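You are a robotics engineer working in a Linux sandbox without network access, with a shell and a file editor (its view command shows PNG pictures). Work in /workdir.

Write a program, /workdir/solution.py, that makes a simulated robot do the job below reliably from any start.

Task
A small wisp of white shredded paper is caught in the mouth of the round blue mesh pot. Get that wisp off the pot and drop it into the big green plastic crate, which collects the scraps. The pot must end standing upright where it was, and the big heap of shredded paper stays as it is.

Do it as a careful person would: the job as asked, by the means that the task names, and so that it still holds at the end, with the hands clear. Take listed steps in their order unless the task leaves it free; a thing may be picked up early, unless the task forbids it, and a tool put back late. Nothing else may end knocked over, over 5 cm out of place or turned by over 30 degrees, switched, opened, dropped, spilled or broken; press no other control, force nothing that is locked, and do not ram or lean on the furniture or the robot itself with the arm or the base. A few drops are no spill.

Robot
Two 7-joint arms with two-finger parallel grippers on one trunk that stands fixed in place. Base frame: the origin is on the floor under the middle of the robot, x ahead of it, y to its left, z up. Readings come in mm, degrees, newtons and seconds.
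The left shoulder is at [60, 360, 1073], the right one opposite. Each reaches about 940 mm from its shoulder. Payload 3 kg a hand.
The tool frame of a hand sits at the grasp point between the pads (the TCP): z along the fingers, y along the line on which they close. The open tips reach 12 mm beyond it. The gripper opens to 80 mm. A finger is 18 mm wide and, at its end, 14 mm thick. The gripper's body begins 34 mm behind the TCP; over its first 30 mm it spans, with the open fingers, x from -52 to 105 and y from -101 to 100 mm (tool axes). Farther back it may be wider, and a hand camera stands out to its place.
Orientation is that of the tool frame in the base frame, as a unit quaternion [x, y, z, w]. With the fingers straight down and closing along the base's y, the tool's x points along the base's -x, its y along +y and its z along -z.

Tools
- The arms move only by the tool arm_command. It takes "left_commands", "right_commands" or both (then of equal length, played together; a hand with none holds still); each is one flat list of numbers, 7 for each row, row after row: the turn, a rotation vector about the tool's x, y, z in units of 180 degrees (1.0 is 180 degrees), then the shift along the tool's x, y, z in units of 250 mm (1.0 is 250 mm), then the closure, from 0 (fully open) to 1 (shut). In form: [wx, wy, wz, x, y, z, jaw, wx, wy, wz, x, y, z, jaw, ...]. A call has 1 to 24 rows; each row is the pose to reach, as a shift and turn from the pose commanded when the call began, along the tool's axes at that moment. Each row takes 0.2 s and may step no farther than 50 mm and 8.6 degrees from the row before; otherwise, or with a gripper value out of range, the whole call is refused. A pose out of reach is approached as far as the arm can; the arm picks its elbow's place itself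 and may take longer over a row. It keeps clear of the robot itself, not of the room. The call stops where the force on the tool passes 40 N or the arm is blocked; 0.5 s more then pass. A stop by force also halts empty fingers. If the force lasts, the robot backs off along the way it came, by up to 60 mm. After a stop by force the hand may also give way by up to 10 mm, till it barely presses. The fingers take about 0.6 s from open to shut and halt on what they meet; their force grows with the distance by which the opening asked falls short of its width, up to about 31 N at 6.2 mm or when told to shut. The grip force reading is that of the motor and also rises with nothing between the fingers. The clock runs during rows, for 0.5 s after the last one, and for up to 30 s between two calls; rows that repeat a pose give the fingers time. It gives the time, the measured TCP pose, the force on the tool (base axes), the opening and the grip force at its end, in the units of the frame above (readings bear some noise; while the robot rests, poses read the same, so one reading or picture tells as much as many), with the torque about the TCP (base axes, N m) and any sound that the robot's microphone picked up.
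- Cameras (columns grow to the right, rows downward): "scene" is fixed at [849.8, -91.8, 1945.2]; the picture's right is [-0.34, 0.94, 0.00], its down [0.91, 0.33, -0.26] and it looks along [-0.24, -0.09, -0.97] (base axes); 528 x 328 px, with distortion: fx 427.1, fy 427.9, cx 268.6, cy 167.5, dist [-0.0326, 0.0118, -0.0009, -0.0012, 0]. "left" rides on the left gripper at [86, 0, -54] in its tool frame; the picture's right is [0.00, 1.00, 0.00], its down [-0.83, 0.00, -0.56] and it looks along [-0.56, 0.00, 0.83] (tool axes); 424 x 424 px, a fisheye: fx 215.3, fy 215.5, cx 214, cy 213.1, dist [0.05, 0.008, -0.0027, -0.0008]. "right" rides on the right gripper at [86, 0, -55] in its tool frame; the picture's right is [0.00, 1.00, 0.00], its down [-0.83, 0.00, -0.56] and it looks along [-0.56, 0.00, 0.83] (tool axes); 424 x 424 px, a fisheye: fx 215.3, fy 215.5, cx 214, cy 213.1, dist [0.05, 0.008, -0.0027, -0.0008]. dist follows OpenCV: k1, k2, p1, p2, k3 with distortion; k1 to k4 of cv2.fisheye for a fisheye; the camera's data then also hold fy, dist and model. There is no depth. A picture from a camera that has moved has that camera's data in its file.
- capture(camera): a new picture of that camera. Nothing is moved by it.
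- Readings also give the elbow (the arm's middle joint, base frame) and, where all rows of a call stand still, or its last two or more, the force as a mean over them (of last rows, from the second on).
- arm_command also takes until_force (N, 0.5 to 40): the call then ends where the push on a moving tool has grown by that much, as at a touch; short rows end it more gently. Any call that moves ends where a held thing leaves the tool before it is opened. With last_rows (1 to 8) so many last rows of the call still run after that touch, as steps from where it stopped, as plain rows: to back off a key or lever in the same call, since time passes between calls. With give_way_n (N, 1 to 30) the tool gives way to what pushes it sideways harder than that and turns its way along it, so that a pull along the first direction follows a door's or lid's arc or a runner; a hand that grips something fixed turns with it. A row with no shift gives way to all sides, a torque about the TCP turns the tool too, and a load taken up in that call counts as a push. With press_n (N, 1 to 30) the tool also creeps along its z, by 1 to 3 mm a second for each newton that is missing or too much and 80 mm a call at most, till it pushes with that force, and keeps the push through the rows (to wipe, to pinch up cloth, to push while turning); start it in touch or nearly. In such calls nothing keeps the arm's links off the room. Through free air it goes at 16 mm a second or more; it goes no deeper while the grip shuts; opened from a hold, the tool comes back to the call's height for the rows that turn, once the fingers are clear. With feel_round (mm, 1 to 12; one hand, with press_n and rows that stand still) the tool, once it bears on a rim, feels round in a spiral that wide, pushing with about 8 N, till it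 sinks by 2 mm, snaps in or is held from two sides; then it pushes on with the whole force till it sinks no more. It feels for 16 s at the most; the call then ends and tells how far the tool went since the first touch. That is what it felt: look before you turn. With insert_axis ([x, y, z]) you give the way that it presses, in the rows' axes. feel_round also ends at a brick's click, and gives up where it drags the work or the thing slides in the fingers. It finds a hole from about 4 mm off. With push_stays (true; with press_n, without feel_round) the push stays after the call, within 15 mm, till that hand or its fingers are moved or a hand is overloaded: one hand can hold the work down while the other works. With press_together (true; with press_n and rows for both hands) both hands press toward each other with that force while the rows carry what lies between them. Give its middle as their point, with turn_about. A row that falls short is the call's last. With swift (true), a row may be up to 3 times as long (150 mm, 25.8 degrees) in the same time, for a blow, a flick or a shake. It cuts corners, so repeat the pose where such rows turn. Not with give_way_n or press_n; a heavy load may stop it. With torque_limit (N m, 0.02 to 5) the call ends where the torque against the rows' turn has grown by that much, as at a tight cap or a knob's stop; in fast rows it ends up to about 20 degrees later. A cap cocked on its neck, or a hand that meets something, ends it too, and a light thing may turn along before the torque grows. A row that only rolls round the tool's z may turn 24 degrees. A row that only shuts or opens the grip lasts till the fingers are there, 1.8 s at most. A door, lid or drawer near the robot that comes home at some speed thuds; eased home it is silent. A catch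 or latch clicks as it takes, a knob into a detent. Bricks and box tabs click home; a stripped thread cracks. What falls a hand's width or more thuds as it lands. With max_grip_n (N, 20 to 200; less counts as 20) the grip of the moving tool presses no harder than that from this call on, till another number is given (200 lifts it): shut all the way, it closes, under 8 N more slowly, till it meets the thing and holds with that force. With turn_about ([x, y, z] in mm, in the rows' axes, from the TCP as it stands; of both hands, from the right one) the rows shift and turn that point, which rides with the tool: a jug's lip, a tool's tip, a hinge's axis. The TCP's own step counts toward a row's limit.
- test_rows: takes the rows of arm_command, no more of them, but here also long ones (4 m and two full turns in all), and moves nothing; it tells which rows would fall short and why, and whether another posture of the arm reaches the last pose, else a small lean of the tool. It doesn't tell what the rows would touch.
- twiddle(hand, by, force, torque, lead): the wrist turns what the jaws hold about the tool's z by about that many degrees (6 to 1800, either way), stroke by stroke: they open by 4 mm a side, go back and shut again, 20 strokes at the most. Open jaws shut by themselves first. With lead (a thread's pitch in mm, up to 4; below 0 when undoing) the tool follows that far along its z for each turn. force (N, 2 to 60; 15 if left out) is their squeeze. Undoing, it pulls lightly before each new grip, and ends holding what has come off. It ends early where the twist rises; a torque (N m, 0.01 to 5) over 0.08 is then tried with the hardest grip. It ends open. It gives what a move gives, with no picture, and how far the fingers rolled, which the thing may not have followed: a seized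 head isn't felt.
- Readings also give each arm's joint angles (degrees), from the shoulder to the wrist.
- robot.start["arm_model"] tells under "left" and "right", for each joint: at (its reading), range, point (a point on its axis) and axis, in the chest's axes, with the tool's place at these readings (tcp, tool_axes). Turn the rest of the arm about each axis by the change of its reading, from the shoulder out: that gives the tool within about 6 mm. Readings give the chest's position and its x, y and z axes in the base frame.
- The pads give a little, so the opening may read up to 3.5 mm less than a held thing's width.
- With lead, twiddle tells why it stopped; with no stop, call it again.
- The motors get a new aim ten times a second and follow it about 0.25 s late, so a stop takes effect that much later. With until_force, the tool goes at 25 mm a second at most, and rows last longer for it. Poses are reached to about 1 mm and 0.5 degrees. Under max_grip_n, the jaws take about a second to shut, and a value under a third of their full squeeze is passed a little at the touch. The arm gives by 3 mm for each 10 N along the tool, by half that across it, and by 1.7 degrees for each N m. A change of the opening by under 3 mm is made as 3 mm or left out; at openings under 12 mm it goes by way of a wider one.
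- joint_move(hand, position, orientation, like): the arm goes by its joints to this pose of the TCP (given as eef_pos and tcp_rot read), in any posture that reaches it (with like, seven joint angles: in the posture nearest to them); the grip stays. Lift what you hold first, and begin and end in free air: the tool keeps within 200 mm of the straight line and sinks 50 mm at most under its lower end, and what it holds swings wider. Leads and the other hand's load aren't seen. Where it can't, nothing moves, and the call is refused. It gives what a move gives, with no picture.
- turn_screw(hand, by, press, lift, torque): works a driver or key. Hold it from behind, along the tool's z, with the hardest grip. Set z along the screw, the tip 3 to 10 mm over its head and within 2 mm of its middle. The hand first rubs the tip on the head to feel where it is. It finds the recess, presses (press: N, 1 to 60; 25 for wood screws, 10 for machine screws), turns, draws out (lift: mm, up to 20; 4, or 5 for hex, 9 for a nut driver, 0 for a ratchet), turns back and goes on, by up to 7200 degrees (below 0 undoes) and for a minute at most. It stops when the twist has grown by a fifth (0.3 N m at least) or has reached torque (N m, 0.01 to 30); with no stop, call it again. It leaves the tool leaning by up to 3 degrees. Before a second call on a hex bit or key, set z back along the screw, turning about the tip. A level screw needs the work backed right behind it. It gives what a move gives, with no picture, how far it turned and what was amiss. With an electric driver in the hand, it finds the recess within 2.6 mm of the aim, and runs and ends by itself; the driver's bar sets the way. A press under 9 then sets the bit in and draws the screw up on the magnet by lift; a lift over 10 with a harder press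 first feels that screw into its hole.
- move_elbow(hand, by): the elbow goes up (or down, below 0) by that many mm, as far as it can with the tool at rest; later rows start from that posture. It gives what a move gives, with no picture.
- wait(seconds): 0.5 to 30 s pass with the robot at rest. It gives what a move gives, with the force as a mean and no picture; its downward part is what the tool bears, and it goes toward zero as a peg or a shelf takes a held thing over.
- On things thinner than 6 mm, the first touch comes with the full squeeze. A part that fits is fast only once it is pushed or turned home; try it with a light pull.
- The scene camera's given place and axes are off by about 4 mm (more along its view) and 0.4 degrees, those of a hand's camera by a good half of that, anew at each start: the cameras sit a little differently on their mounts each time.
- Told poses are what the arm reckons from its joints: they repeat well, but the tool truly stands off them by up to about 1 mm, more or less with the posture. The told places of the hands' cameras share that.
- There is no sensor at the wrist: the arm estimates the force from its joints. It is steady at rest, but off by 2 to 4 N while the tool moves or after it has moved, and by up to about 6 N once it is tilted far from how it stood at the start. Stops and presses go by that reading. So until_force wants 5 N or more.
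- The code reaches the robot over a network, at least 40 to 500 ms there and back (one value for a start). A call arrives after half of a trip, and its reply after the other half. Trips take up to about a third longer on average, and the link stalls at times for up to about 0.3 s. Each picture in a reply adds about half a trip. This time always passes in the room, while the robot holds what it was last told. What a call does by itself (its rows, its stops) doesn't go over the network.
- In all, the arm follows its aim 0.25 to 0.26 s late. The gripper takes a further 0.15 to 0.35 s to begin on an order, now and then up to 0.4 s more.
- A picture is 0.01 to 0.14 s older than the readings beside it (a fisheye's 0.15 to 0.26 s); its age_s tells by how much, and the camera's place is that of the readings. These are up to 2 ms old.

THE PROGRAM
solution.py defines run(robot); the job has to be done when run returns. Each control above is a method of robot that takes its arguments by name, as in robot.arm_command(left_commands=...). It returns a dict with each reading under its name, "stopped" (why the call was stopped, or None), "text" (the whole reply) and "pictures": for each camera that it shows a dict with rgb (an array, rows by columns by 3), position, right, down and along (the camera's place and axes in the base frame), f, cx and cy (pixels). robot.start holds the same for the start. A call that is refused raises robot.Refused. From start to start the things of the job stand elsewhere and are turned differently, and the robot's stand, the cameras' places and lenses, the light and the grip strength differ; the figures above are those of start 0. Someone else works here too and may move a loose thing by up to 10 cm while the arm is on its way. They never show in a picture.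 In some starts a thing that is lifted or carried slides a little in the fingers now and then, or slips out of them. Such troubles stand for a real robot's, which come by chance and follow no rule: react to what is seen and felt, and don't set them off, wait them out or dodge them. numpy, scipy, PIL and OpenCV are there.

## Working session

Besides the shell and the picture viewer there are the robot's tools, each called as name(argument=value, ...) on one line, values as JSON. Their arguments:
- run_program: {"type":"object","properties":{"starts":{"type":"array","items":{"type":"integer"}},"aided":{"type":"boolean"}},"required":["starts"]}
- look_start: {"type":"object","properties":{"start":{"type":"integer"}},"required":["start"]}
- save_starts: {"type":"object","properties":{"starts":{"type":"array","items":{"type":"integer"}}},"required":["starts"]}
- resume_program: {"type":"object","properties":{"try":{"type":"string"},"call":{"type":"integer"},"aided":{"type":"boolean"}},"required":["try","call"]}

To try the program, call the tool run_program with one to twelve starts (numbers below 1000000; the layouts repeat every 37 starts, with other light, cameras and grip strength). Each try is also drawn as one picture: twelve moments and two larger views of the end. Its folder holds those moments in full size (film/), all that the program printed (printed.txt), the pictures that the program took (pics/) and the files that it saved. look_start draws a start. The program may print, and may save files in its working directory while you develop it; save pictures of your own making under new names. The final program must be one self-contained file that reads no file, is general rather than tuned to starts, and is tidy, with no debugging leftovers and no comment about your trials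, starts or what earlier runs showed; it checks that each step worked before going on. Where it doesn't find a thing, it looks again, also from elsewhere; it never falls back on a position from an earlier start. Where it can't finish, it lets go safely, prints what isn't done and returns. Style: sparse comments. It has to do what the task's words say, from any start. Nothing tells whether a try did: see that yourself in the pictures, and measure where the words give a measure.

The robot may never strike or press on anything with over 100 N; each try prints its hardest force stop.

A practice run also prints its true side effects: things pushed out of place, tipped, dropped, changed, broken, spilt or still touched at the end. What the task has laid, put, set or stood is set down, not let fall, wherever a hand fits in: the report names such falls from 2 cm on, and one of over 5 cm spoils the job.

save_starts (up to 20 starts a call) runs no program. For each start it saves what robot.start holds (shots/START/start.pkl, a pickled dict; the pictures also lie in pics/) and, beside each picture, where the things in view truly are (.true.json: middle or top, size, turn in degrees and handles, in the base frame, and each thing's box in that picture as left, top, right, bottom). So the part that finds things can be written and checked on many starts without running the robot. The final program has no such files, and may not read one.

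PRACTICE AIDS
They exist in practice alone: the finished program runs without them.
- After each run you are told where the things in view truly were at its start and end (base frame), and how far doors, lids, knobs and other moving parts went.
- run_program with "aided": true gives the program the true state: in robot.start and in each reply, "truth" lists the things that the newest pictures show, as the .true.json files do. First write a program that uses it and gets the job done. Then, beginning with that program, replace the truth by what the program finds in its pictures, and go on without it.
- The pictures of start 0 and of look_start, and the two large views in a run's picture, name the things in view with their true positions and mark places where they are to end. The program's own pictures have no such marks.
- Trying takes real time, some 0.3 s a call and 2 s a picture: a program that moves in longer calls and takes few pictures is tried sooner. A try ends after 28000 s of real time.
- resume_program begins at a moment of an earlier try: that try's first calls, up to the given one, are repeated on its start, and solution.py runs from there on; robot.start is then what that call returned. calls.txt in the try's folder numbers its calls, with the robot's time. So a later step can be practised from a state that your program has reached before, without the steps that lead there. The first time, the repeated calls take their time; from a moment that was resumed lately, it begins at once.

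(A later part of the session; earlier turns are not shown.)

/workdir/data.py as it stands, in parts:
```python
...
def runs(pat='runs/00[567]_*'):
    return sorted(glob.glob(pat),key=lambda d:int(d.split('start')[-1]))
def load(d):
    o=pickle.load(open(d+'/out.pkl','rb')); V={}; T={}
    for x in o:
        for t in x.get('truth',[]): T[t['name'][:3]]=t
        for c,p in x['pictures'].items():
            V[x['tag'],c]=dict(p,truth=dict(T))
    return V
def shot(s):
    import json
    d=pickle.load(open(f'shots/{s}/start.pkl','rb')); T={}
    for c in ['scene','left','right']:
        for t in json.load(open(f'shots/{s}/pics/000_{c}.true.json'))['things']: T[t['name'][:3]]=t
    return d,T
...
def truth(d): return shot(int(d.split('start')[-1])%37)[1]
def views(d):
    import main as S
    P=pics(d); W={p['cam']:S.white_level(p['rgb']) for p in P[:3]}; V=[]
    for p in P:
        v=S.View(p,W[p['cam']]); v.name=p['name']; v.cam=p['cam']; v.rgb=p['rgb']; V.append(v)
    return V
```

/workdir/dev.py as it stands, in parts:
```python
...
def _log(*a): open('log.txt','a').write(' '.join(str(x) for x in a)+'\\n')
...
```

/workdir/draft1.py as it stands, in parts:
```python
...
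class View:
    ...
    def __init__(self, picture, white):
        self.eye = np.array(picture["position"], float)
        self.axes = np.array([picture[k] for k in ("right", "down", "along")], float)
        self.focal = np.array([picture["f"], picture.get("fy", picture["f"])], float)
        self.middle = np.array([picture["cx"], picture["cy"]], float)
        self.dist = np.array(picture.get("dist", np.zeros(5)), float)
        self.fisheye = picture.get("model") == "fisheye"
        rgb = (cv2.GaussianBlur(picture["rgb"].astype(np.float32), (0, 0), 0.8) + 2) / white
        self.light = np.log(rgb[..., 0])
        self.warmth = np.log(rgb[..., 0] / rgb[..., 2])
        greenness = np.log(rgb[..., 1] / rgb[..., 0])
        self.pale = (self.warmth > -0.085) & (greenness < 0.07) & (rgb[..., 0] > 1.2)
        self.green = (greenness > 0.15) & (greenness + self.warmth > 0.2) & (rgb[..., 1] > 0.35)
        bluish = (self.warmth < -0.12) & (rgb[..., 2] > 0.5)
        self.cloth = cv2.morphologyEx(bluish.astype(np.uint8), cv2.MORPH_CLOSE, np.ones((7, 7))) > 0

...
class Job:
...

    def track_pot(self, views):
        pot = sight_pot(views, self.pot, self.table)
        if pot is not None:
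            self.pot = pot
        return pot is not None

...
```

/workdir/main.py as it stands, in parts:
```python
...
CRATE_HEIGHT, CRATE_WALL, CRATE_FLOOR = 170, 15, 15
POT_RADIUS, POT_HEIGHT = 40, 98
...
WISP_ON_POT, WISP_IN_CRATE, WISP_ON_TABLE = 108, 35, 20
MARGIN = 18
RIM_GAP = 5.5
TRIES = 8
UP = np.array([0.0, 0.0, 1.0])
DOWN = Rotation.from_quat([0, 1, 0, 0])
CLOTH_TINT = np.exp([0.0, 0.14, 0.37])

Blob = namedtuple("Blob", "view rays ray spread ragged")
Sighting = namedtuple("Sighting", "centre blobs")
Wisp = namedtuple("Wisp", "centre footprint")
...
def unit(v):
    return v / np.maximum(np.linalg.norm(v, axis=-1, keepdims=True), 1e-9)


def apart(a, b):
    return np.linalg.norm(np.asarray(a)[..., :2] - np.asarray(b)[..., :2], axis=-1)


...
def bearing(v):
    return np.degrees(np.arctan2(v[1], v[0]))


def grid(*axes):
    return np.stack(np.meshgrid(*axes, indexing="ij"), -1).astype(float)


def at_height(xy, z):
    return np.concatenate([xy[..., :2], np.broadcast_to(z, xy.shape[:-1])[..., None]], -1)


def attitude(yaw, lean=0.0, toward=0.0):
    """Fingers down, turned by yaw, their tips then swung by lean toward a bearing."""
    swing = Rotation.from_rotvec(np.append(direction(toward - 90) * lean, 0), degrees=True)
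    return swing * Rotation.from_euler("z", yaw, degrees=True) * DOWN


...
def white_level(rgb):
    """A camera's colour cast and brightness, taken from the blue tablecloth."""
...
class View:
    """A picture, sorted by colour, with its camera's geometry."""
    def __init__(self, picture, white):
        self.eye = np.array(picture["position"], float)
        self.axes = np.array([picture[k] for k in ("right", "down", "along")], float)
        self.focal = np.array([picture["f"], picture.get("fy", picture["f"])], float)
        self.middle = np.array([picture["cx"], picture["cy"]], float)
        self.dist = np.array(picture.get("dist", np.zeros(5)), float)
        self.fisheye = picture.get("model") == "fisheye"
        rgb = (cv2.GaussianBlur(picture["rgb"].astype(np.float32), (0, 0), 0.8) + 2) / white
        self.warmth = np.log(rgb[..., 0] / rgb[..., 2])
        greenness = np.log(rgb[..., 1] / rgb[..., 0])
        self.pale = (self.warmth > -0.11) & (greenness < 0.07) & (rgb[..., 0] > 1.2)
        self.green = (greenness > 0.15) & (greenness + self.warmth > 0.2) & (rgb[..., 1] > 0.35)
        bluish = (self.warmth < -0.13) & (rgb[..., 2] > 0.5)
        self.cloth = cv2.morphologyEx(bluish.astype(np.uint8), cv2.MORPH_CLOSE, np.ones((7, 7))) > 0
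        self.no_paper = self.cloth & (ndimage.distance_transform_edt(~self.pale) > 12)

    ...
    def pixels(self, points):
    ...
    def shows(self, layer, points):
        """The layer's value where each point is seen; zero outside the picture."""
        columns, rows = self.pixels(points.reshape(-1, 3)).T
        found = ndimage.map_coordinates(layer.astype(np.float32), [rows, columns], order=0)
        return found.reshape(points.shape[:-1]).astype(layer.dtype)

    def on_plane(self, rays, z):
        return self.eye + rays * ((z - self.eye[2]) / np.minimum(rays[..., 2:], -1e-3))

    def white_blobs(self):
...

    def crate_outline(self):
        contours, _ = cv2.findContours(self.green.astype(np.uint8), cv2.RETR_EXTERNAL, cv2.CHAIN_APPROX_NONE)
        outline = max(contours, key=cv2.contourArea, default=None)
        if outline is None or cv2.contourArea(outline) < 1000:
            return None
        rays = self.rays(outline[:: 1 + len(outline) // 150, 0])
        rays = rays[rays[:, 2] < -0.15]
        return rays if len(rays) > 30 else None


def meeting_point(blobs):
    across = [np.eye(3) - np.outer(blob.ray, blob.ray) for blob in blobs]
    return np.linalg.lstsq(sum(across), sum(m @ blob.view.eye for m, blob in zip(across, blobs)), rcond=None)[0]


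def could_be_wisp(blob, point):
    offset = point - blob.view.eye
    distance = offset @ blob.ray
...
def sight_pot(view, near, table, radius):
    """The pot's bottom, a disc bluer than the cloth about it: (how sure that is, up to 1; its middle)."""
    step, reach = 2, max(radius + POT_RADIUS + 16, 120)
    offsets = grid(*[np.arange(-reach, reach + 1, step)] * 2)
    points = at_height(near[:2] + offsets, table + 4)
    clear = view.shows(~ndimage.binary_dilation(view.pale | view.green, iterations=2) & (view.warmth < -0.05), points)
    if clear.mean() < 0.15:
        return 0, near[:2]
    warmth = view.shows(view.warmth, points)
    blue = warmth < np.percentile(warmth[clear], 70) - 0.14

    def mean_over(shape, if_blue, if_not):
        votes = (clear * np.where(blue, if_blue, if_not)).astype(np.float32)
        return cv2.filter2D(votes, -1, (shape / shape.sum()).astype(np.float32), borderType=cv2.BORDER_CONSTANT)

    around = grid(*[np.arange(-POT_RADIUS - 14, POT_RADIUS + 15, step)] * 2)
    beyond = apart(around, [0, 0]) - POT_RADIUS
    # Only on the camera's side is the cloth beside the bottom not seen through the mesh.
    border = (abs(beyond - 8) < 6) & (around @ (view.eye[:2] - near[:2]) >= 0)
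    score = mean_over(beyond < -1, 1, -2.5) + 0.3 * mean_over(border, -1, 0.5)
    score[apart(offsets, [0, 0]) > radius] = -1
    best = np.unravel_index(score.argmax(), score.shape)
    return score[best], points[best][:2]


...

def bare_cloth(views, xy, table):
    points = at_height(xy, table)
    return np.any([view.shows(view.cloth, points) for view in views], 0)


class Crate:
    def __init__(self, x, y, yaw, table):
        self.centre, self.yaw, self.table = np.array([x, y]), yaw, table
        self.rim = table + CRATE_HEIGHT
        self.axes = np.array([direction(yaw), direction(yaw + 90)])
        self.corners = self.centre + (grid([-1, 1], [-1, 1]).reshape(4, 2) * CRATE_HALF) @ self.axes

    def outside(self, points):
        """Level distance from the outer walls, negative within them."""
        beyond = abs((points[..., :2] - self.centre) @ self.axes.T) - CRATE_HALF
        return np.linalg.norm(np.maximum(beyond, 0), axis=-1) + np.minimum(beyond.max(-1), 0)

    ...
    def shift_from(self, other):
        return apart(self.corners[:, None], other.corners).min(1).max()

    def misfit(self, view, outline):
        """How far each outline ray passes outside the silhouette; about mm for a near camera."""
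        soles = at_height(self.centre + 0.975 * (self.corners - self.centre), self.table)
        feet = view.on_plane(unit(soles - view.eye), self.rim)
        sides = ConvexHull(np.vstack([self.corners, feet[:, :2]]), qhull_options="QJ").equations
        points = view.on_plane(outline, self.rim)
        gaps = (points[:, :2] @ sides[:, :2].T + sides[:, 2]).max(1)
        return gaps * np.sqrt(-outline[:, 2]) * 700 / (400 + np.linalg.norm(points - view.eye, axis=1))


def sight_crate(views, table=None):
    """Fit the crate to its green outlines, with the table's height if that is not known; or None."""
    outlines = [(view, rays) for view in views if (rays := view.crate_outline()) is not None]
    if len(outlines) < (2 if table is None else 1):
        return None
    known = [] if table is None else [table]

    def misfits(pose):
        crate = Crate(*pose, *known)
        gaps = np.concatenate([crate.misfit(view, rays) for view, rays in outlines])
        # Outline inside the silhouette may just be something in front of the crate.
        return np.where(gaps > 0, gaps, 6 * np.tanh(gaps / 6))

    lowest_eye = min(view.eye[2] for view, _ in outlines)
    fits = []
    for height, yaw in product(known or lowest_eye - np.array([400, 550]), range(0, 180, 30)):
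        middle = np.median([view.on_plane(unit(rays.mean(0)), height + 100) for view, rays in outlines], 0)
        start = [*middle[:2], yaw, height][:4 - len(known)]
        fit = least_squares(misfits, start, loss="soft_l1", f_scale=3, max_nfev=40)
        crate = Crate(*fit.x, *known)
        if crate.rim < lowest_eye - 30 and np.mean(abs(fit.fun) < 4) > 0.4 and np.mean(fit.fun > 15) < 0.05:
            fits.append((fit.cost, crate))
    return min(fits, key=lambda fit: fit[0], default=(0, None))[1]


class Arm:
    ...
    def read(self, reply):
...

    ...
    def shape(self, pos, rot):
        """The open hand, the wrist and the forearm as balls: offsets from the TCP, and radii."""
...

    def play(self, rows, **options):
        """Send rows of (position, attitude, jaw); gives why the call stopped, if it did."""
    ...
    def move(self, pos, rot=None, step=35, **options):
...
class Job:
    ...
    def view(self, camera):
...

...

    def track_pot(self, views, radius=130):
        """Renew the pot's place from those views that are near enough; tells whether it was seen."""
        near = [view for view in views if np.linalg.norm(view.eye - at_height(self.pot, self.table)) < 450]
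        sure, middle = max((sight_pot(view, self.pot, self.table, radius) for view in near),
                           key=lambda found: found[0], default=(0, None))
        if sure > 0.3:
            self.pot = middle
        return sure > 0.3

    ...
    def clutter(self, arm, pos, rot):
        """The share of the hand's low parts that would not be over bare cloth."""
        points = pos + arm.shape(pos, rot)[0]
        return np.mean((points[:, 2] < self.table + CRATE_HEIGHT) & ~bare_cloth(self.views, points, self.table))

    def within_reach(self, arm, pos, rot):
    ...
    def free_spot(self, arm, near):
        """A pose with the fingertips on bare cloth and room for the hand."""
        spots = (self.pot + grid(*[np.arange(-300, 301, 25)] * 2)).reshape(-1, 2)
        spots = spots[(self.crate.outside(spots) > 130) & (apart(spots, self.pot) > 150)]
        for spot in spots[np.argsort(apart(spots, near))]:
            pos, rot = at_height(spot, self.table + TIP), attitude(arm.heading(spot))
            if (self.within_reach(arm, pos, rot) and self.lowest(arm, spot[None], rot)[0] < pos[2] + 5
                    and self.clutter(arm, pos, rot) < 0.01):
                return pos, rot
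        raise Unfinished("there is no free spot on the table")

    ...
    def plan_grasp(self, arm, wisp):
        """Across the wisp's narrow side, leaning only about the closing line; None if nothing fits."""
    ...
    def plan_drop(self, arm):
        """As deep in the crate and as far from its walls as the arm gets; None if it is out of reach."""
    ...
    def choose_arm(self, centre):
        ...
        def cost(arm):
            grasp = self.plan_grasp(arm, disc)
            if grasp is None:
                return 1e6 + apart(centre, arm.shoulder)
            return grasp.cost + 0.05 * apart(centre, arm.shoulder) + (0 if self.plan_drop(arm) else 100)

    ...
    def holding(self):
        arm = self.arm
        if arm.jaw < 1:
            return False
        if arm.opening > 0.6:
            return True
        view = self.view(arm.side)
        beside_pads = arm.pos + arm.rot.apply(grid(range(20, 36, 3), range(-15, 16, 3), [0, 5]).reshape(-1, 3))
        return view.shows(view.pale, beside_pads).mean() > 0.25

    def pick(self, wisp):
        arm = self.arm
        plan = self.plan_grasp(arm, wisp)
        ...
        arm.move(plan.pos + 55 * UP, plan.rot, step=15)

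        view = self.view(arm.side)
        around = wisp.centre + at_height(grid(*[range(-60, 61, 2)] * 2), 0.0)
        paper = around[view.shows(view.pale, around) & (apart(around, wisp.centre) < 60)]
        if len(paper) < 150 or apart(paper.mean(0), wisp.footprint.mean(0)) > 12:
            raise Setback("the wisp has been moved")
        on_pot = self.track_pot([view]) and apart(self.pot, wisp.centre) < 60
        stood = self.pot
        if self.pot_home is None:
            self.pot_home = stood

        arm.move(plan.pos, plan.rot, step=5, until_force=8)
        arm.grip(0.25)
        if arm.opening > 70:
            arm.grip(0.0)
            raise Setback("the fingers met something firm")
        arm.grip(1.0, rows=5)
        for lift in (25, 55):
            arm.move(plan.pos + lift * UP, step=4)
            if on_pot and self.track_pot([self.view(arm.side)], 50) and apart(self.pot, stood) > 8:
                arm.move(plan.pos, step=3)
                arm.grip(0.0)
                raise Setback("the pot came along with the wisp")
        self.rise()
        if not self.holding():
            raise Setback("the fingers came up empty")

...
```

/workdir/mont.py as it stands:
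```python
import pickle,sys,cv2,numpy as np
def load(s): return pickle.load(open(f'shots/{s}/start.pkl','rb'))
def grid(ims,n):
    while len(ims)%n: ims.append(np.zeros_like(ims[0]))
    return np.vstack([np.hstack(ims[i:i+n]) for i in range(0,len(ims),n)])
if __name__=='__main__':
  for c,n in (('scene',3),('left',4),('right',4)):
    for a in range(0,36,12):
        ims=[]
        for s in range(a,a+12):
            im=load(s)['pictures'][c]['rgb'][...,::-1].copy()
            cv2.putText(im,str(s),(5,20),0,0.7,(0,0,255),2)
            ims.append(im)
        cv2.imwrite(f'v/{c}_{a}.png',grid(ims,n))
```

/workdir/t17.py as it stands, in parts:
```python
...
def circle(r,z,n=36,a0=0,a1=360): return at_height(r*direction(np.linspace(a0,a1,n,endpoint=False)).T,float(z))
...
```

```bash
cd /workdir && cat > t21.py <<'EOF'
from data import *
import main as S, time
from main import *
np.set_printoptions(precision=2,suppress=True,linewidth=220)
def sp(view, near, table, radius, lo=0.05,hi=0.14,pct=75,wb=0.3):
    step, reach = 2, max(radius + POT_RADIUS + 16, 120)
    offsets = grid(*[np.arange(-reach, reach + 1, step)] * 2)
    points = at_height(near[:2] + offsets, table + 4.)
    clear = view.shows(~ndimage.binary_dilation(view.green | (view.warmth > -0.11), iterations=2), points)
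    if clear.mean() < 0.15:
        return 0, near[:2]
    warmth = view.shows(view.warmth, points)
    depth = np.percentile(warmth[clear], pct) - warmth
    def mean_over(shape, *v):
        votes = (clear * np.interp(depth,[lo,hi],v)).astype(np.float32)
        return cv2.filter2D(votes, -1, (shape / shape.sum()).astype(np.float32), borderType=cv2.BORDER_CONSTANT)
    around = grid(*[np.arange(-POT_RADIUS - 14, POT_RADIUS + 15, step)] * 2)
    beyond = apart(around, [0, 0]) - POT_RADIUS
    border = (abs(beyond - 8) < 6) & (around @ (view.eye[:2] - near[:2]) >= 0)
    score = mean_over(beyond < -1, -2.5, 1) + wb * mean_over(border, 0.5,-1)
    score[apart(offsets, [0, 0]) > radius] = -1
    best = np.unravel_index(score.argmax(), score.shape)
    return score[best], points[best][:2]
D=[]
for d in runs():
    V=load(d); W={c:S.white_level(V['start',c]['rgb']) for c in('scene','left','right')}
    for k in('hi','mid','low','lift','up'): D.append((k,S.View(V[k,'left'],W['left']),np.array(V['top','left']['truth']['pen']['centre'])))
for d in runs('runs/01[23]_*'):
    c=np.array(truth(d)['wis']['centre'])
    for v in views(d):
        if v.cam=='left' and np.linalg.norm(v.eye-at_height(c,760.))<450:
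            r=apart(v.eye,c); k='n-top' if r<40 else 'n-far' if r>150 else 'n-%d'%(round(v.eye[2]/30)*30)
            D.append((k,v,c))
for kw in (dict(),dict(lo=0.07,hi=0.12),dict(lo=0.08,hi=0.13,pct=80),dict(lo=0.06,hi=0.18),dict(lo=0.07,hi=0.12,wb=0.5)):
    print(kw); E={}
    for k,v,c in D:
        s,p=sp(v,c,760,130,**kw); E.setdefault(k,[]).append([apart(p,c),s,sp(v,c+[0,190,0],760,60,**kw)[0]])
    for k,a in E.items(): a=np.array(a); ok=a[:,1]>0.35; print(f'  {k:8s}',len(a),ok.sum(),'err max %.0f mean %.1f'%((a[ok,0].max(),a[ok,0].mean()) if ok.any() else (0,0)),'score %.2f..%.2f'%(a[:,1].min(),a[:,1].max()),'neg %.2f'%a[:,2].max())
EOF
python t21.py
```

```text
{}
  hi       36 36 err max 12 mean 5.9 score 0.48..0.76 neg -0.33
  mid      36 36 err max 10 mean 5.0 score 0.45..0.66 neg 0.05
  low      36 36 err max 8 mean 3.7 score 0.76..0.86 neg 0.10
  lift     36 36 err max 8 mean 3.7 score 0.87..0.98 neg 0.10
  up       36 36 err max 8 mean 4.0 score 0.94..0.97 neg 0.09
  n-far    32 12 err max 6 mean 3.4 score 0.00..0.96 neg 0.00
  n-top    16 0 err max 0 mean 0.0 score 0.22..0.33 neg 0.06
  n-1050   66 65 err max 28 mean 5.5 score 0.34..0.98 neg 0.14
  n-990    32 32 err max 12 mean 4.9 score 0.45..0.98 neg 0.22
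  n-960    16 16 err max 7 mean 4.7 score 0.55..0.98 neg 0.12
{'lo': 0.07, 'hi': 0.12}
  hi       36 36 err max 12 mean 6.0 score 0.49..0.77 neg -0.35
  mid      36 36 err max 10 mean 5.2 score 0.45..0.66 neg 0.05
  low      36 36 err max 8 mean 3.8 score 0.77..0.87 neg 0.11
  lift     36 36 err max 8 mean 3.7 score 0.88..0.98 neg 0.11
  up       36 36 err max 8 mean 4.2 score 0.95..0.98 neg 0.10
  n-far    32 12 err max 6 mean 3.6 score 0.00..0.96 neg 0.00
  n-top    16 0 err max 0 mean 0.0 score 0.22..0.33 neg 0.07
  n-1050   66 65 err max 28 mean 5.6 score 0.34..0.98 neg 0.15
  n-990    32 32 err max 18 mean 5.2 score 0.45..0.99 neg 0.22
  n-960    16 16 err max 6 mean 4.5 score 0.55..0.98 neg 0.13
{'lo': 0.08, 'hi': 0.13, 'pct': 80}
  hi       36 36 err max 12 mean 6.0 score 0.49..0.77 neg -0.32
  mid      36 36 err max 10 mean 5.1 score 0.45..0.66 neg 0.05
  low      36 36 err max 8 mean 3.8 score 0.77..0.87 neg 0.11
  lift     36 36 err max 8 mean 3.7 score 0.88..0.99 neg 0.11
  up       36 36 err max 8 mean 4.2 score 0.94..0.98 neg 0.10
  n-far    32 12 err max 6 mean 3.6 score 0.00..0.96 neg 0.00
  n-top    16 0 err max 0 mean 0.0 score 0.22..0.32 neg 0.07
  n-1050   66 65 err max 28 mean 5.7 score 0.34..0.98 neg 0.15
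  n-990    32 32 err max 18 mean 5.2 score 0.45..0.99 neg 0.22
  n-960    16 16 err max 7 mean 4.5 score 0.56..0.98 neg 0.13
{'lo': 0.06, 'hi': 0.18}
  hi       36 36 err max 10 mean 5.1 score 0.40..0.73 neg -0.46
  mid      36 36 err max 10 mean 4.6 score 0.38..0.63 neg 0.06
  low      36 36 err max 8 mean 3.4 score 0.69..0.86 neg 0.11
  lift     36 36 err max 8 mean 3.4 score 0.85..0.99 neg 0.10
  up       36 36 err max 8 mean 3.5 score 0.94..0.98 neg 0.10
  n-far    32 12 err max 4 mean 3.1 score 0.00..0.97 neg 0.00
  n-top    16 0 err max 0 mean 0.0 score 0.20..0.31 neg 0.07
  n-1050   66 65 err max 28 mean 5.0 score 0.27..0.98 neg 0.12
  n-990    32 32 err max 12 mean 4.6 score 0.44..0.98 neg 0.22
  n-960    16 16 err max 6 mean 4.3 score 0.53..0.97 neg 0.12
{'lo': 0.07, 'hi': 0.12, 'wb': 0.5}
  hi       36 36 err max 12 mean 5.7 score 0.46..0.74 neg -0.30
  mid      36 36 err max 10 mean 4.9 score 0.43..0.65 neg 0.08
  low      36 36 err max 8 mean 3.8 score 0.76..0.86 neg 0.15
  lift     36 36 err max 8 mean 3.5 score 0.86..0.97 neg 0.15
  up       36 36 err max 8 mean 4.3 score 0.92..0.96 neg 0.14
  n-far    32 12 err max 6 mean 3.6 score 0.00..0.94 neg 0.00
  n-top    16 0 err max 0 mean 0.0 score 0.24..0.34 neg 0.10
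  n-1050   66 65 err max 31 mean 6.0 score 0.33..0.97 neg 0.17
  n-990    32 32 err max 35 mean 6.5 score 0.43..0.98 neg 0.16
  n-960    16 16 err max 7 mean 4.5 score 0.53..0.97 neg 0.12
```

```bash
cd /workdir && cat > t22.py <<'EOF'
from data import *
import main as S, time
from main import *
from mont import grid as G
np.set_printoptions(precision=2,suppress=True,linewidth=220)
d='runs/012_start101'; t=truth(d)['del']; c=Crate(*t['centre'][:2],t['yaw'],760.)
ims=[]
for v in views(d):
    if v.name[:3] in('001','002','003','042','043','044','046','047','048'):
        im=v.rgb[...,::-1].copy(); o=v.crate_outline()
        if o is not None:
            g=c.misfit(v,o); print(v.name,len(g),np.percentile(g,[5,25,50,75,95]))
            for p,x in zip(v.pixels(v.eye+o*100),g): cv2.circle(im,tuple(int(q) for q in p),2,(0,255,255) if abs(x)<4 else (0,0,255) if x>0 else (255,0,0),-1)
        ims.append(np.pad(im,((0,424-im.shape[0]),(0,528-im.shape[1]),(0,0))))
cv2.imwrite('v/a.png',G(ims,3))
EOF
python t22.py
```

```text
001_scene 129 [-8.86 -3.39 -1.37  1.64  7.89]
002_left 130 [-47.4   -6.32  -2.4   -0.92   0.03]
003_right 133 [-6.51 -4.5  -1.05  0.97  2.58]
042_scene 130 [-9.07 -3.65 -1.48  2.02  7.81]
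043_left 142 [-56.64 -29.87 -10.83  -2.34  -0.66]
044_right 148 [-39.48  -5.43  -2.83  -0.38   1.37]
046_scene 131 [-64.51 -39.59  -9.82  -2.32   7.4 ]
047_left 139 [-151.98 -103.8   -33.79   -2.18   -0.67]
048_right 118 [-47.4  -11.95  -3.7   -0.88   0.57]
```

View /workdir/v/a.png

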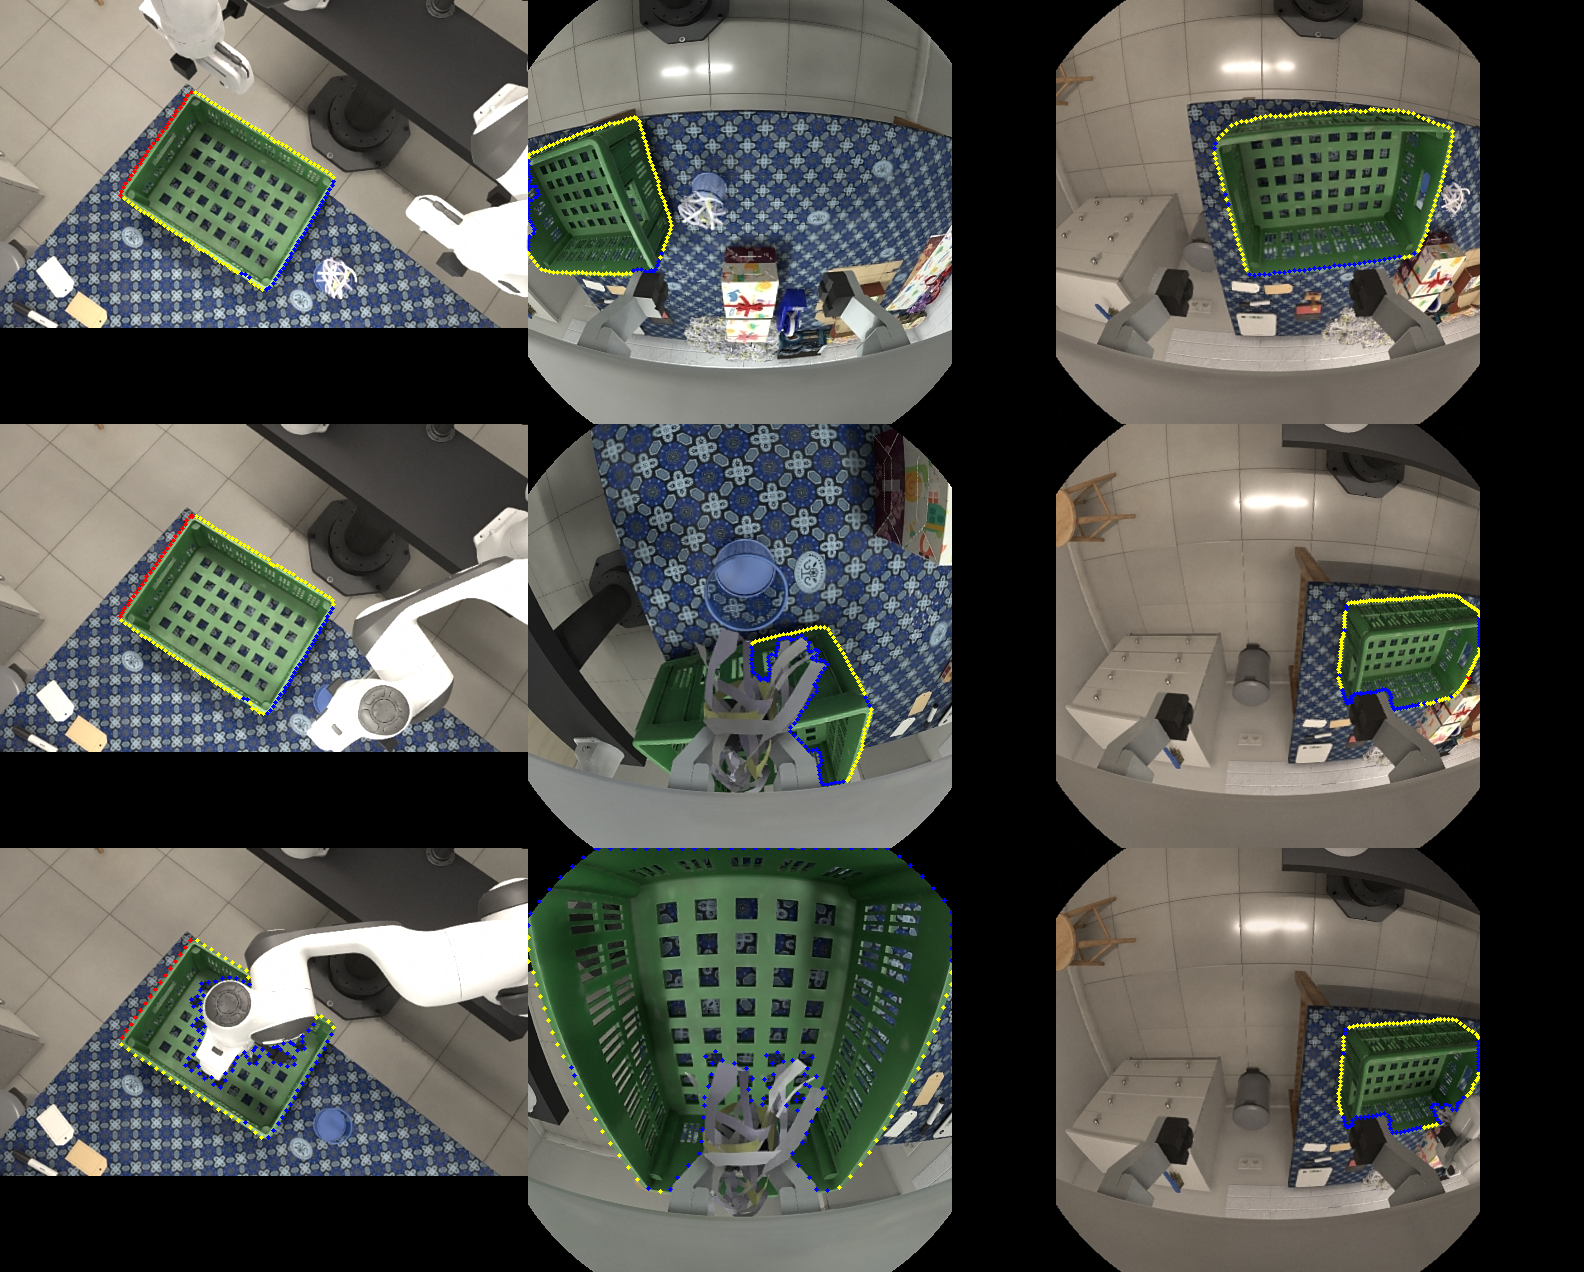

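```bash
cd /workdir && python - <<'EOF'
s=open('main.py').read()
def sub(a,b,new):
    global s
    i=s.index(a); j=s.index(b,i); s=s[:i]+new+s[j:]
def rep(a,b):
    global s
    assert s.count(a)==1,(a,s.count(a)); s=s.replace(a,b)
sub("    def crate_outline","def meeting_point",'''    def crate_outline(self):
        """Rays along the green area's edge, without the dents that things in front cut into it."""
        contours, _ = cv2.findContours(self.green.astype(np.uint8), cv2.RETR_EXTERNAL, cv2.CHAIN_APPROX_NONE)
        areas = [cv2.contourArea(contour) for contour in contours]
        large = [contour[:, 0] for contour, area in zip(contours, areas) if area > max(1000, max(areas) / 5)]
        if not large:
            return None
        rays = self.rays(np.vstack(large))
        rays = rays[rays[:, 2] < -0.15]
        if len(rays) < 100:
            return None
        flat = rays[:, :2] / -rays[:, 2:]
        rays = rays[beyond_hull(flat, flat) * rays[:, 2] ** 2 > -3 / self.focal[0]]
        return rays[:: 1 + len(rays) // 120]


''')
rep("def attitude(",'''def beyond_hull(points, corners):
    """How far level points lie outside the convex hull of corners, negative inside it."""
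    sides = ConvexHull(corners[:, :2], qhull_options="QJ").equations
    return (points[:, :2] @ sides[:, :2].T + sides[:, 2]).max(1)


def attitude(''')
sub("        sides = ConvexHull(np.vstack([self.corners","        return gaps * np.sqrt",'''        points = view.on_plane(outline, self.rim)
        gaps = beyond_hull(points, np.vstack([self.corners, feet[:, :2]]))
''')
rep("700 / (400 + np","A / (B + np")
rep("TRIES = 8\n","TRIES = 8\nA,B,C,FS=700,400,6,3\n")
rep("6 * np.tanh(gaps / 6)","C * np.tanh(gaps / C)")
rep("f_scale=3","f_scale=FS")
rep("            fits.append((fit.cost, crate))","            crate.q=np.mean(abs(fit.fun) < 4),np.mean(fit.fun > 15); fits.append((fit.cost, crate))")
rep("np.mean(abs(fit.fun) < 4) > 0.4","np.mean(abs(fit.fun) < 4) > 0.3")
sub("    clear = view.shows(~ndimage.binary_dilation(view.pale","    around = grid(*[np.arange(-POT",'''    clear = view.shows(~ndimage.binary_dilation(view.green | (view.warmth > PAPER_WARMTH), iterations=2), points)
    if clear.mean() < 0.15:
        return 0, near[:2]
    warmth = view.shows(view.warmth, points)
    blueness = np.percentile(warmth[clear], 75) - warmth

    def mean_over(shape, if_cloth, if_blue):
        votes = (clear * np.interp(blueness, [0.05, 0.15], [if_cloth, if_blue])).astype(np.float32)
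        return cv2.filter2D(votes, -1, (shape / shape.sum()).astype(np.float32), borderType=cv2.BORDER_CONSTANT)

''')
rep("mean_over(beyond < -1, 1, -2.5) + 0.3 * mean_over(border, -1, 0.5)","mean_over(beyond < -1, -2.5, 1) + mean_over(border, 0.15, -0.3)")
rep("self.warmth > -0.11)","self.warmth > PAPER_WARMTH)")
rep("CLOTH_TINT = np.exp([0.0, 0.14, 0.37])\n","CLOTH_TINT = np.exp([0.0, 0.14, 0.37])\nPAPER_WARMTH = -0.11\n")
rep("        self.warmth = np.log(","        self.light = np.log(rgb[..., 0])\n        self.warmth = np.log(")
rep("def bare_cloth",'''def pot_followed(before, after, middle, table):
    """Whether the pot kept its place in the picture while the camera moved."""
    offsets = grid(*[np.arange(-POT_RADIUS, POT_RADIUS + 1, 2)] * 2)
    points = at_height(middle + offsets[apart(offsets, [0, 0]) < POT_RADIUS - 2], table + 4)
    points = points[before.shows(before.warmth < PAPER_WARMTH, points)]
    patches = before.shows(before.light, points), after.shows(after.light, points + after.eye - before.eye)
    return len(points) > 300 and np.corrcoef(*patches)[0, 1] > 0.65


def bare_cloth''')
sub("        stood = self.pot\n        if self.pot_home","        arm.move(plan.pos, plan.rot, step=5",'''        if self.pot_home is None:
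            self.pot_home = self.pot

''')
sub("        for lift in (25, 55):","                arm.move(plan.pos, step=3)",'''        view = self.view(arm.side)
        for lift in (25, 55):
            arm.move(plan.pos + lift * UP, step=4)
            before, view = view, self.view(arm.side)
            if on_pot and pot_followed(before, view, self.pot, self.table):
''')
rep("        if sure > 0.3:\n            self.pot = middle\n        return sure > 0.3","        if sure > 0.4:\n            self.pot = middle\n        return sure > 0.4")
rep("    def track_pot(self, views, radius=130):","    def track_pot(self, views):")
rep("self.table, radius) for view in near","self.table, 130) for view in near")
open('main.py','w').write(s)
EOF
cat > t23.py <<'EOF'
from data import *
import main as S, time, sys
from multiprocessing import Pool
np.set_printoptions(precision=1,suppress=True,linewidth=220)
def cerr(c,t):
    if c is None: return [np.nan]*6
    return [c.shift_from(S.Crate(*t['centre'][:2],t['yaw'],760.)),*(c.centre-t['centre'][:2]),c.table-760,100*c.q[0],100*c.q[1]]
PAR=[(700,400,6,3),(500,200,6,3),(400,100,8,3),(500,200,12,3),(500,200,6,1.5)]
def one(d):
    out=[]; sets=[]
    if '/00' in d:
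        V=load(d); W={c:S.white_level(V['start',c]['rgb']) for c in('scene','left','right')}
        v=lambda k,c:S.View(V[k,c],W[c]); t=V['top','left']['truth']['del']
        sets=[('start',[v('start',c) for c in W],None)]+[(k,[v(k,'scene'),v(k,'left'),v('parked','right')],760.) for k in('up','over')]
    else:
        V=views(d); t=truth(d)['del']; tr=[V[i:i+3] for i in range(len(V)) if V[i].cam=='scene'][1:]
        sets=[('start',tr[0],None),('touch',tr[2],755.),('exam',tr[3],760.),('up',tr[4],760.),('over',tr[-2],760.),('out',tr[-1],760.)]
    for i,p in enumerate(PAR):
        S.A,S.B,S.C,S.FS=p
        out+=[((i,k),cerr(S.sight_crate(vs,z),t)) for k,vs,z in sets]
    return out
if __name__=='__main__':
    E={}
    for o in Pool().map(one,runs()+runs('runs/01[23]_*')):
        for k,e in o: E.setdefault(k,[]).append(e)
    for k in sorted(E):
        a=np.array(E[k]); print(PAR[k[0]],f'{k[1]:6s}','miss',np.isnan(a[:,0]).sum(),'mean',np.nanmean(a,0),'max',np.nanmax(abs(a),0),'minq %.0f'%np.nanmin(a[:,4]))
EOF
nproc; OMP_NUM_THREADS=1 timeout 560 python t23.py
```

```text
2
(700, 400, 6, 3) exam   miss 0 mean [ 7.   0.4 -3.3  0.  78.   0. ] max [10.7  4.9  8.9  0.  83.8  0. ] minq 60
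(700, 400, 6, 3) out    miss 0 mean [ 6.2  0.7 -0.7  0.  78.8  0. ] max [17.   5.  15.6  0.  93.9  0. ] minq 64
(700, 400, 6, 3) over   miss 0 mean [ 5.3  0.6 -0.   0.  82.2  0. ] max [16.8  7.1 15.7  0.  94.9  0. ] minq 63
(700, 400, 6, 3) start  miss 0 mean [ 5.3 -0.  -2.5 -5.1 87.7  0. ] max [11.7  5.8  8.1 11.2 99.4  0. ] minq 64
(700, 400, 6, 3) touch  miss 0 mean [ 8.3  0.6 -3.4 -5.  79.5  0. ] max [15.7  5.4 13.3  5.  88.8  0. ] minq 66
(700, 400, 6, 3) up     miss 0 mean [ 6.1 -0.4 -2.   0.  84.1  0. ] max [12.3  8.2  9.   0.  94.8  0. ] minq 62
(500, 200, 6, 3) exam   miss 0 mean [ 6.7  0.3 -3.5  0.  80.   0. ] max [11.2  4.5  8.3  0.  84.8  0. ] minq 63
(500, 200, 6, 3) out    miss 0 mean [ 6.   0.7 -0.5  0.  81.2  0. ] max [16.5  4.5 15.3  0.  94.3  0. ] minq 64
(500, 200, 6, 3) over   miss 0 mean [ 5.2  0.6  0.   0.  84.5  0. ] max [16.4  7.1 15.5  0.  96.9  0. ] minq 64
(500, 200, 6, 3) start  miss 0 mean [ 5.3 -0.  -2.6 -5.2 89.9  0. ] max [12.1  5.7  7.7 11.6 99.4  0. ] minq 74
(500, 200, 6, 3) touch  miss 0 mean [ 8.4  0.5 -3.7 -5.  81.1  0. ] max [14.5  5.  12.5  5.  89.7  0. ] minq 71
(500, 200, 6, 3) up     miss 0 mean [ 6.1 -0.5 -2.3  0.  86.3  0. ] max [12.9  8.1  8.8  0.  95.5  0. ] minq 68
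(400, 100, 8, 3) exam   miss 0 mean [ 6.7  0.2 -3.8  0.  80.5  0. ] max [12.3  4.1  8.3  0.  85.1  0. ] minq 63
(400, 100, 8, 3) out    miss 0 mean [ 5.7  0.6 -0.3  0.  81.6  0. ] max [14.1  4.1 13.1  0.  93.9  0. ] minq 66
(400, 100, 8, 3) over   miss 0 mean [ 5.2  0.7  0.   0.  84.3  0. ] max [15.9  8.  15.1  0.  96.9  0. ] minq 62
(400, 100, 8, 3) start  miss 0 mean [ 5.3  0.2 -2.7 -5.4 90.   0. ] max [11.5  5.7  7.5 11.7 99.1  0. ] minq 76
(400, 100, 8, 3) touch  miss 0 mean [ 8.4  0.3 -4.4 -5.  80.2  0. ] max [14.8  4.6 11.6  5.  90.   0. ] minq 68
(400, 100, 8, 3) up     miss 0 mean [ 6.1 -0.7 -2.6  0.  86.3  0. ] max [13.3  8.1  8.3  0.  95.5  0. ] minq 71
(500, 200, 12, 3) exam   miss 0 mean [ 6.7  0.2 -3.6  0.  78.   0. ] max [12.   4.2  8.3  0.  82.9  0. ] minq 61
(500, 200, 12, 3) out    miss 0 mean [ 5.4  0.5 -0.4  0.  79.2  0. ] max [13.3  3.8 12.8  0.  93.6  0. ] minq 65
(500, 200, 12, 3) over   miss 0 mean [ 5.2  0.5 -0.3  0.  81.7  0. ] max [17.   7.4 16.8  0.  95.9  0. ] minq 61
(500, 200, 12, 3) start  miss 0 mean [ 5.3  0.3 -2.7 -5.5 87.8  0. ] max [11.5  5.9  7.7 11.6 98.8  0. ] minq 66
(500, 200, 12, 3) touch  miss 0 mean [ 7.7  0.2 -4.3 -5.  77.8  0. ] max [13.8  4.7 11.5  5.  87.6  0. ] minq 57
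(500, 200, 12, 3) up     miss 0 mean [ 6.1 -0.7 -2.5  0.  83.7  0. ] max [12.8  8.4  8.4  0.  94.2  0. ] minq 61
(500, 200, 6, 1.5) exam   miss 0 mean [ 6.8  0.4 -3.5  0.  79.5  0. ] max [10.9  4.3  8.4  0.  85.4  0. ] minq 62
(500, 200, 6, 1.5) out    miss 0 mean [ 6.1  0.7 -0.5  0.  80.7  0. ] max [17.1  4.8 15.7  0.  93.9  0. ] minq 62
(500, 200, 6, 1.5) over   miss 0 mean [ 5.3  0.7  0.1  0.  84.1  0. ] max [16.8  7.5 15.7  0.  96.9  0. ] minq 64
(500, 200, 6, 1.5) start  miss 0 mean [ 5.3 -0.  -2.6 -5.3 89.4  0. ] max [11.6  5.7  7.8 11.9 99.4  0. ] minq 74
(500, 200, 6, 1.5) touch  miss 0 mean [ 8.5  0.5 -3.6 -5.  80.5  0. ] max [16.   5.  13.1  5.  89.7  0. ] minq 71
(500, 200, 6, 1.5) up     miss 0 mean [ 6.2 -0.4 -2.3  0.  85.9  0. ] max [12.9  8.   8.9  0.  95.5  0. ] minq 69
```

```bash
cd /workdir && python - <<'EOF'
s=open('main.py').read()
def rep(a,b):
    global s
    assert s.count(a)==1,(a,s.count(a)); s=s.replace(a,b)
rep("A / (B + np","400 / (100 + np")
rep("A,B,C,FS=700,400,6,3\n","")
rep("C * np.tanh(gaps / C)","10 * np.tanh(gaps / 10)")
rep("f_scale=FS","f_scale=3")
rep("crate.q=np.mean(abs(fit.fun) < 4),np.mean(fit.fun > 15); ","")
rep("np.mean(abs(fit.fun) < 4) > 0.3","np.mean(abs(fit.fun) < 4) > 0.35")
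rep("grasp.cost + 0.05 * apart","grasp.cost + 0.2 * apart")
rep("MARGIN = 18","MARGIN = 20")
open('main.py','w').write(s)
EOF
cat > t24.py <<'EOF'
from data import *
import main as S, types
from main import *
np.set_printoptions(precision=0,suppress=True,linewidth=220)
V=views('runs/012_start101'); top=[v for v in V if v.name=='022_left'][0]; c0=np.array(truth('runs/012_start101')['wis']['centre'])
b=min(top.white_blobs(),key=lambda b:apart(top.on_plane(b.ray,875),c0)); FP=top.on_plane(b.rays,875)[:,:2]-c0[:2]
def ang(r): 
    f=r.apply(UP); return f'yaw {bearing(-r.apply([1,0,0])):5.0f} lean {np.degrees(np.arccos(-f[2])):3.0f}'
for s in range(37):
    d,T=shot(s); job=Job(types.SimpleNamespace(start=d)); t=T['del']; c=np.array(T['wis']['centre'],float)
    job.views=[View(p,job.white[k]) for k,p in d['pictures'].items()]
    job.table=760.; job.crate=Crate(*t['centre'][:2],t['yaw'],760.); job.pot=c[:2]; arm=job.arms[0]
    w=Wisp(c+[0,0,10],FP+c[:2]); g=job.plan_grasp(arm,w); gr=job.plan_grasp(job.arms[1],w); arm.rot=g.rot; arm.pos=g.pos; p=job.plan_drop(arm); f=job.free_spot(arm,job.pot)[0]
    print(f'{s:2d} gap {job.crate.outside(c):4.0f} grasp',g.pos-c,ang(g.rot),'| R',ang(gr.rot) if gr else None,'| drop z %.0f in %.0f'%(p.pos[2],-job.crate.outside(p.pos)),ang(p.rot),'| touch',f[:2]-c[:2])
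EOF
python t24.py
```

```text
 0 gap  198 grasp [-5. -3. 10.] yaw  -103 lean   0 | R yaw    80 lean  12 | drop z 925 in 95 yaw  -116 lean  10 | touch [  0. 175.]
 1 gap  174 grasp [-1. -3. 10.] yaw   -92 lean   0 | R yaw    77 lean   0 | drop z 906 in 80 yaw   -30 lean nan | touch [  0. 175.]
 2 gap  266 grasp [-3. -3. 10.] yaw   -99 lean   0 | R yaw    77 lean   0 | drop z 938 in 136 yaw  -147 lean  40 | touch [150. -75.]
 3 gap  166 grasp [-4. -3. 10.] yaw  -100 lean   0 | R yaw    75 lean  12 | drop z 935 in 80 yaw   -44 lean  20 | touch [  0. 175.]
 4 gap  106 grasp [-3. -3. 10.] yaw   -99 lean   0 | R yaw   -17 lean  36 | drop z 810 in 150 yaw   -77 lean   0 | touch [  0. 175.]
 5 gap  154 grasp [-1. -2. 10.] yaw   -88 lean   0 | R yaw    90 lean  12 | drop z 841 in 136 yaw   -87 lean  20 | touch [  0. 175.]
 6 gap  213 grasp [-5. -3. 10.] yaw  -103 lean   0 | R yaw    80 lean  12 | drop z 841 in 122 yaw  -103 lean  20 | touch [  0. 175.]
 7 gap  301 grasp [-4. -3. 10.] yaw  -100 lean   0 | R yaw    80 lean  12 | drop z 841 in 136 yaw  -107 lean  20 | touch [150. -75.]
 8 gap  123 grasp [-1. -2. 10.] yaw   -89 lean   0 | R yaw   -17 lean  36 | drop z 810 in 150 yaw   -97 lean nan | touch [  0. 175.]
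 9 gap  142 grasp [-5. -3. 10.] yaw  -103 lean   0 | R yaw    90 lean  12 | drop z 870 in 150 yaw  -131 lean  30 | touch [  0. 175.]
10 gap  190 grasp [-3. -3. 10.] yaw   -99 lean   0 | R yaw    77 lean nan | drop z 841 in 122 yaw     2 lean  20 | touch [  0. 175.]
11 gap  334 grasp [-3. -3. 10.] yaw   -99 lean   0 | R yaw    77 lean nan | drop z 925 in 94 yaw   -48 lean  10 | touch [150. -75.]
12 gap  159 grasp [-1. -2. 10.] yaw   -88 lean   0 | R yaw    80 lean  12 | drop z 921 in 150 yaw  -131 lean  40 | touch [  0. 175.]
13 gap  144 grasp [-4. -3. 10.] yaw  -102 lean   0 | R yaw     8 lean  24 | drop z 862 in 136 yaw    26 lean  20 | touch [  0. 175.]
14 gap  120 grasp [-1. -3. 10.] yaw   -92 lean nan | R yaw    -2 lean  36 | drop z 870 in 122 yaw    28 lean  30 | touch [  0. 175.]
15 gap  263 grasp [-1. -2. 10.] yaw   -88 lean   0 | R yaw    80 lean  12 | drop z 903 in 122 yaw  -101 lean  40 | touch [  0. 175.]
16 gap  319 grasp [-4. -3. 10.] yaw  -102 lean   0 | R yaw    78 lean  24 | drop z 944 in 94 yaw   -45 lean  20 | touch [  0. 175.]
17 gap  188 grasp [-1. -2. 10.] yaw   -88 lean   0 | R yaw    80 lean  12 | drop z 895 in 150 yaw    45 lean  30 | touch [  0. 175.]
18 gap  203 grasp [-4. -3. 10.] yaw  -102 lean   0 | R yaw    78 lean  24 | drop z 926 in 94 yaw  -113 lean  10 | touch [  0. 175.]
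19 gap  105 grasp [-3. -3. 10.] yaw   -99 lean   0 | R yaw   -60 lean   0 | drop z 841 in 136 yaw   -87 lean  20 | touch [  0. 175.]
20 gap   90 grasp [-1. -2. 10.] yaw   -89 lean   0 | R yaw   -68 lean   0 | drop z 810 in 150 yaw   -86 lean   0 | touch [  0. 175.]
21 gap  118 grasp [-5. -3. 10.] yaw  -103 lean   0 | R yaw   -20 lean  12 | drop z 939 in 150 yaw  -130 lean  30 | touch [  0. 175.]
22 gap  102 grasp [-3. -3. 10.] yaw   -99 lean   0 | R None | drop z 810 in 150 yaw  -125 lean   0 | touch [  0. 175.]
23 gap  245 grasp [-4. -3. 10.] yaw  -100 lean   0 | R yaw    80 lean  12 | drop z 844 in 136 yaw  -148 lean  10 | touch [  0. 175.]
24 gap  186 grasp [-5. -3. 10.] yaw  -103 lean nan | R yaw    80 lean  12 | drop z 885 in 136 yaw   -72 lean  20 | touch [  0. 175.]
25 gap   81 grasp [-5. -2. 10.] yaw  -108 lean nan | R None | drop z 810 in 150 yaw  -110 lean   0 | touch [  0. 175.]
26 gap  181 grasp [-1. -2. 10.] yaw   -88 lean   0 | R yaw    80 lean  12 | drop z 923 in 80 yaw   -61 lean  10 | touch [  0. 175.]
27 gap  116 grasp [-3. -3. 10.] yaw   -99 lean   0 | R yaw   -17 lean  36 | drop z 810 in 150 yaw   -82 lean nan | touch [  0. 175.]
28 gap  138 grasp [-3. -3. 10.] yaw   -99 lean   0 | R yaw    97 lean   0 | drop z 810 in 150 yaw   -70 lean   0 | touch [  0. 175.]
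29 gap  198 grasp [-3. -3. 10.] yaw   -99 lean   0 | R yaw    78 lean  24 | drop z 810 in 140 yaw   -83 lean   0 | touch [  0. 175.]
30 gap   68 grasp [ 1.  2. 10.] yaw   -72 lean nan | R yaw   -73 lean   0 | drop z 939 in 150 yaw  -130 lean  30 | touch [  0. 175.]
31 gap  291 grasp [-4. -3. 10.] yaw  -100 lean nan | R yaw    80 lean  12 | drop z 871 in 122 yaw   -91 lean  30 | touch [150. -75.]
32 gap  334 grasp [-3. -3. 10.] yaw   -99 lean   0 | R yaw    77 lean nan | drop z 926 in 94 yaw  -124 lean  10 | touch [150. -75.]
33 gap  137 grasp [-5. -3. 10.] yaw  -103 lean   0 | R None | drop z 816 in 150 yaw    -2 lean  10 | touch [  0. 175.]
34 gap  239 grasp [-4. -3. 10.] yaw  -100 lean   0 | R yaw    80 lean  12 | drop z 816 in 136 yaw   -73 lean  10 | touch [  0. 175.]
35 gap  166 grasp [-4. -3. 10.] yaw  -102 lean   0 | R yaw     8 lean  24 | drop z 935 in 80 yaw   -40 lean  20 | touch [  0. 175.]
36 gap  153 grasp [-4. -3. 10.] yaw  -100 lean nan | R yaw    80 lean  12 | drop z 810 in 150 yaw   -99 lean   0 | touch [  0. 175.]/workdir/t24.py:8: RuntimeWarning: invalid value encountered in arccos
  f=r.apply(UP); return f'yaw {bearing(-r.apply([1,0,0])):5.0f} lean {np.degrees(np.arccos(-f[2])):3.0f}'
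```

```bash
cd /workdir && python - <<'EOF'
s=open('main.py').read()
def rep(a,b):
    global s
    assert s.count(a)==1,(a,s.count(a)); s=s.replace(a,b)
rep('''        """The share of the hand's low parts that would not be over bare cloth."""
        points = pos + arm.shape(pos, rot)[0]
        return np.mean((points[:, 2] < self.table + CRATE_HEIGHT) & ~bare_cloth(self.views, points, self.table))
''','''        """The share of the hand's low parts that would not have bare cloth under and round them."""
        points = pos + arm.shape(pos, rot)[0] + grid([-MARGIN, MARGIN], [-MARGIN, MARGIN], [0]).reshape(4, 1, 3)
        bare = np.any([view.shows(view.cloth, at_height(points, self.table)) for view in self.views], 0)
        return np.mean((points[..., 2] < self.table + CRATE_HEIGHT) & ~bare)
''')
i=s.index("def bare_cloth"); j=s.index("class Crate"); s=s[:i]+s[j:]
rep("self.clutter(arm, pos, rot) < 0.01","self.clutter(arm, pos, rot) == 0")
open('main.py','w').write(s)
EOF
python t24.py 2>/dev/null | sed 's/.*| touch//' | sort | uniq -c
cat > x2.py <<'EOF'

_deliver=Job.deliver
def _d(self):
    if not hasattr(self,'dropped'):
        self.dropped=True; arm=self.arm
        rng=np.random.default_rng(int(self.robot.start['left_eef_pos'][0]*10))
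        u=unit(self.crate.centre-self.pot); line=self.pot+np.outer(np.arange(0,400,2),u)
        wall=2*np.argmax(self.crate.outside(line)<-7)
        kind=KINDS[rng.integers(len(KINDS))]
        dist={'pot':0,'table':max(wall/2,85),'wall':wall-55,'rim':wall,'edge':45}[kind]
        arm.move(at_height(self.pot+u*dist,arm.pos[2]),step=25)
        arm.play([(arm.pos,arm.rot,0.0)]*4); arm.play([(arm.pos,arm.rot,1.0)]*2)
        t=[t for c in('left','scene') for t in self.robot.capture(camera=c).get('truth',[]) if t['name'][:3]=='wis']
        print('DROP',kind,dist,wall,t[0]['centre'] if t else None); _log('DROP',kind,t[:1])
    return _deliver(self)
Job.deliver=_d
KINDS=['pot','table','wall','rim','edge']
EOF
python dev.py x2.py
```

```text
     36  [  0. 175.]
      1  [150. -75.]
```

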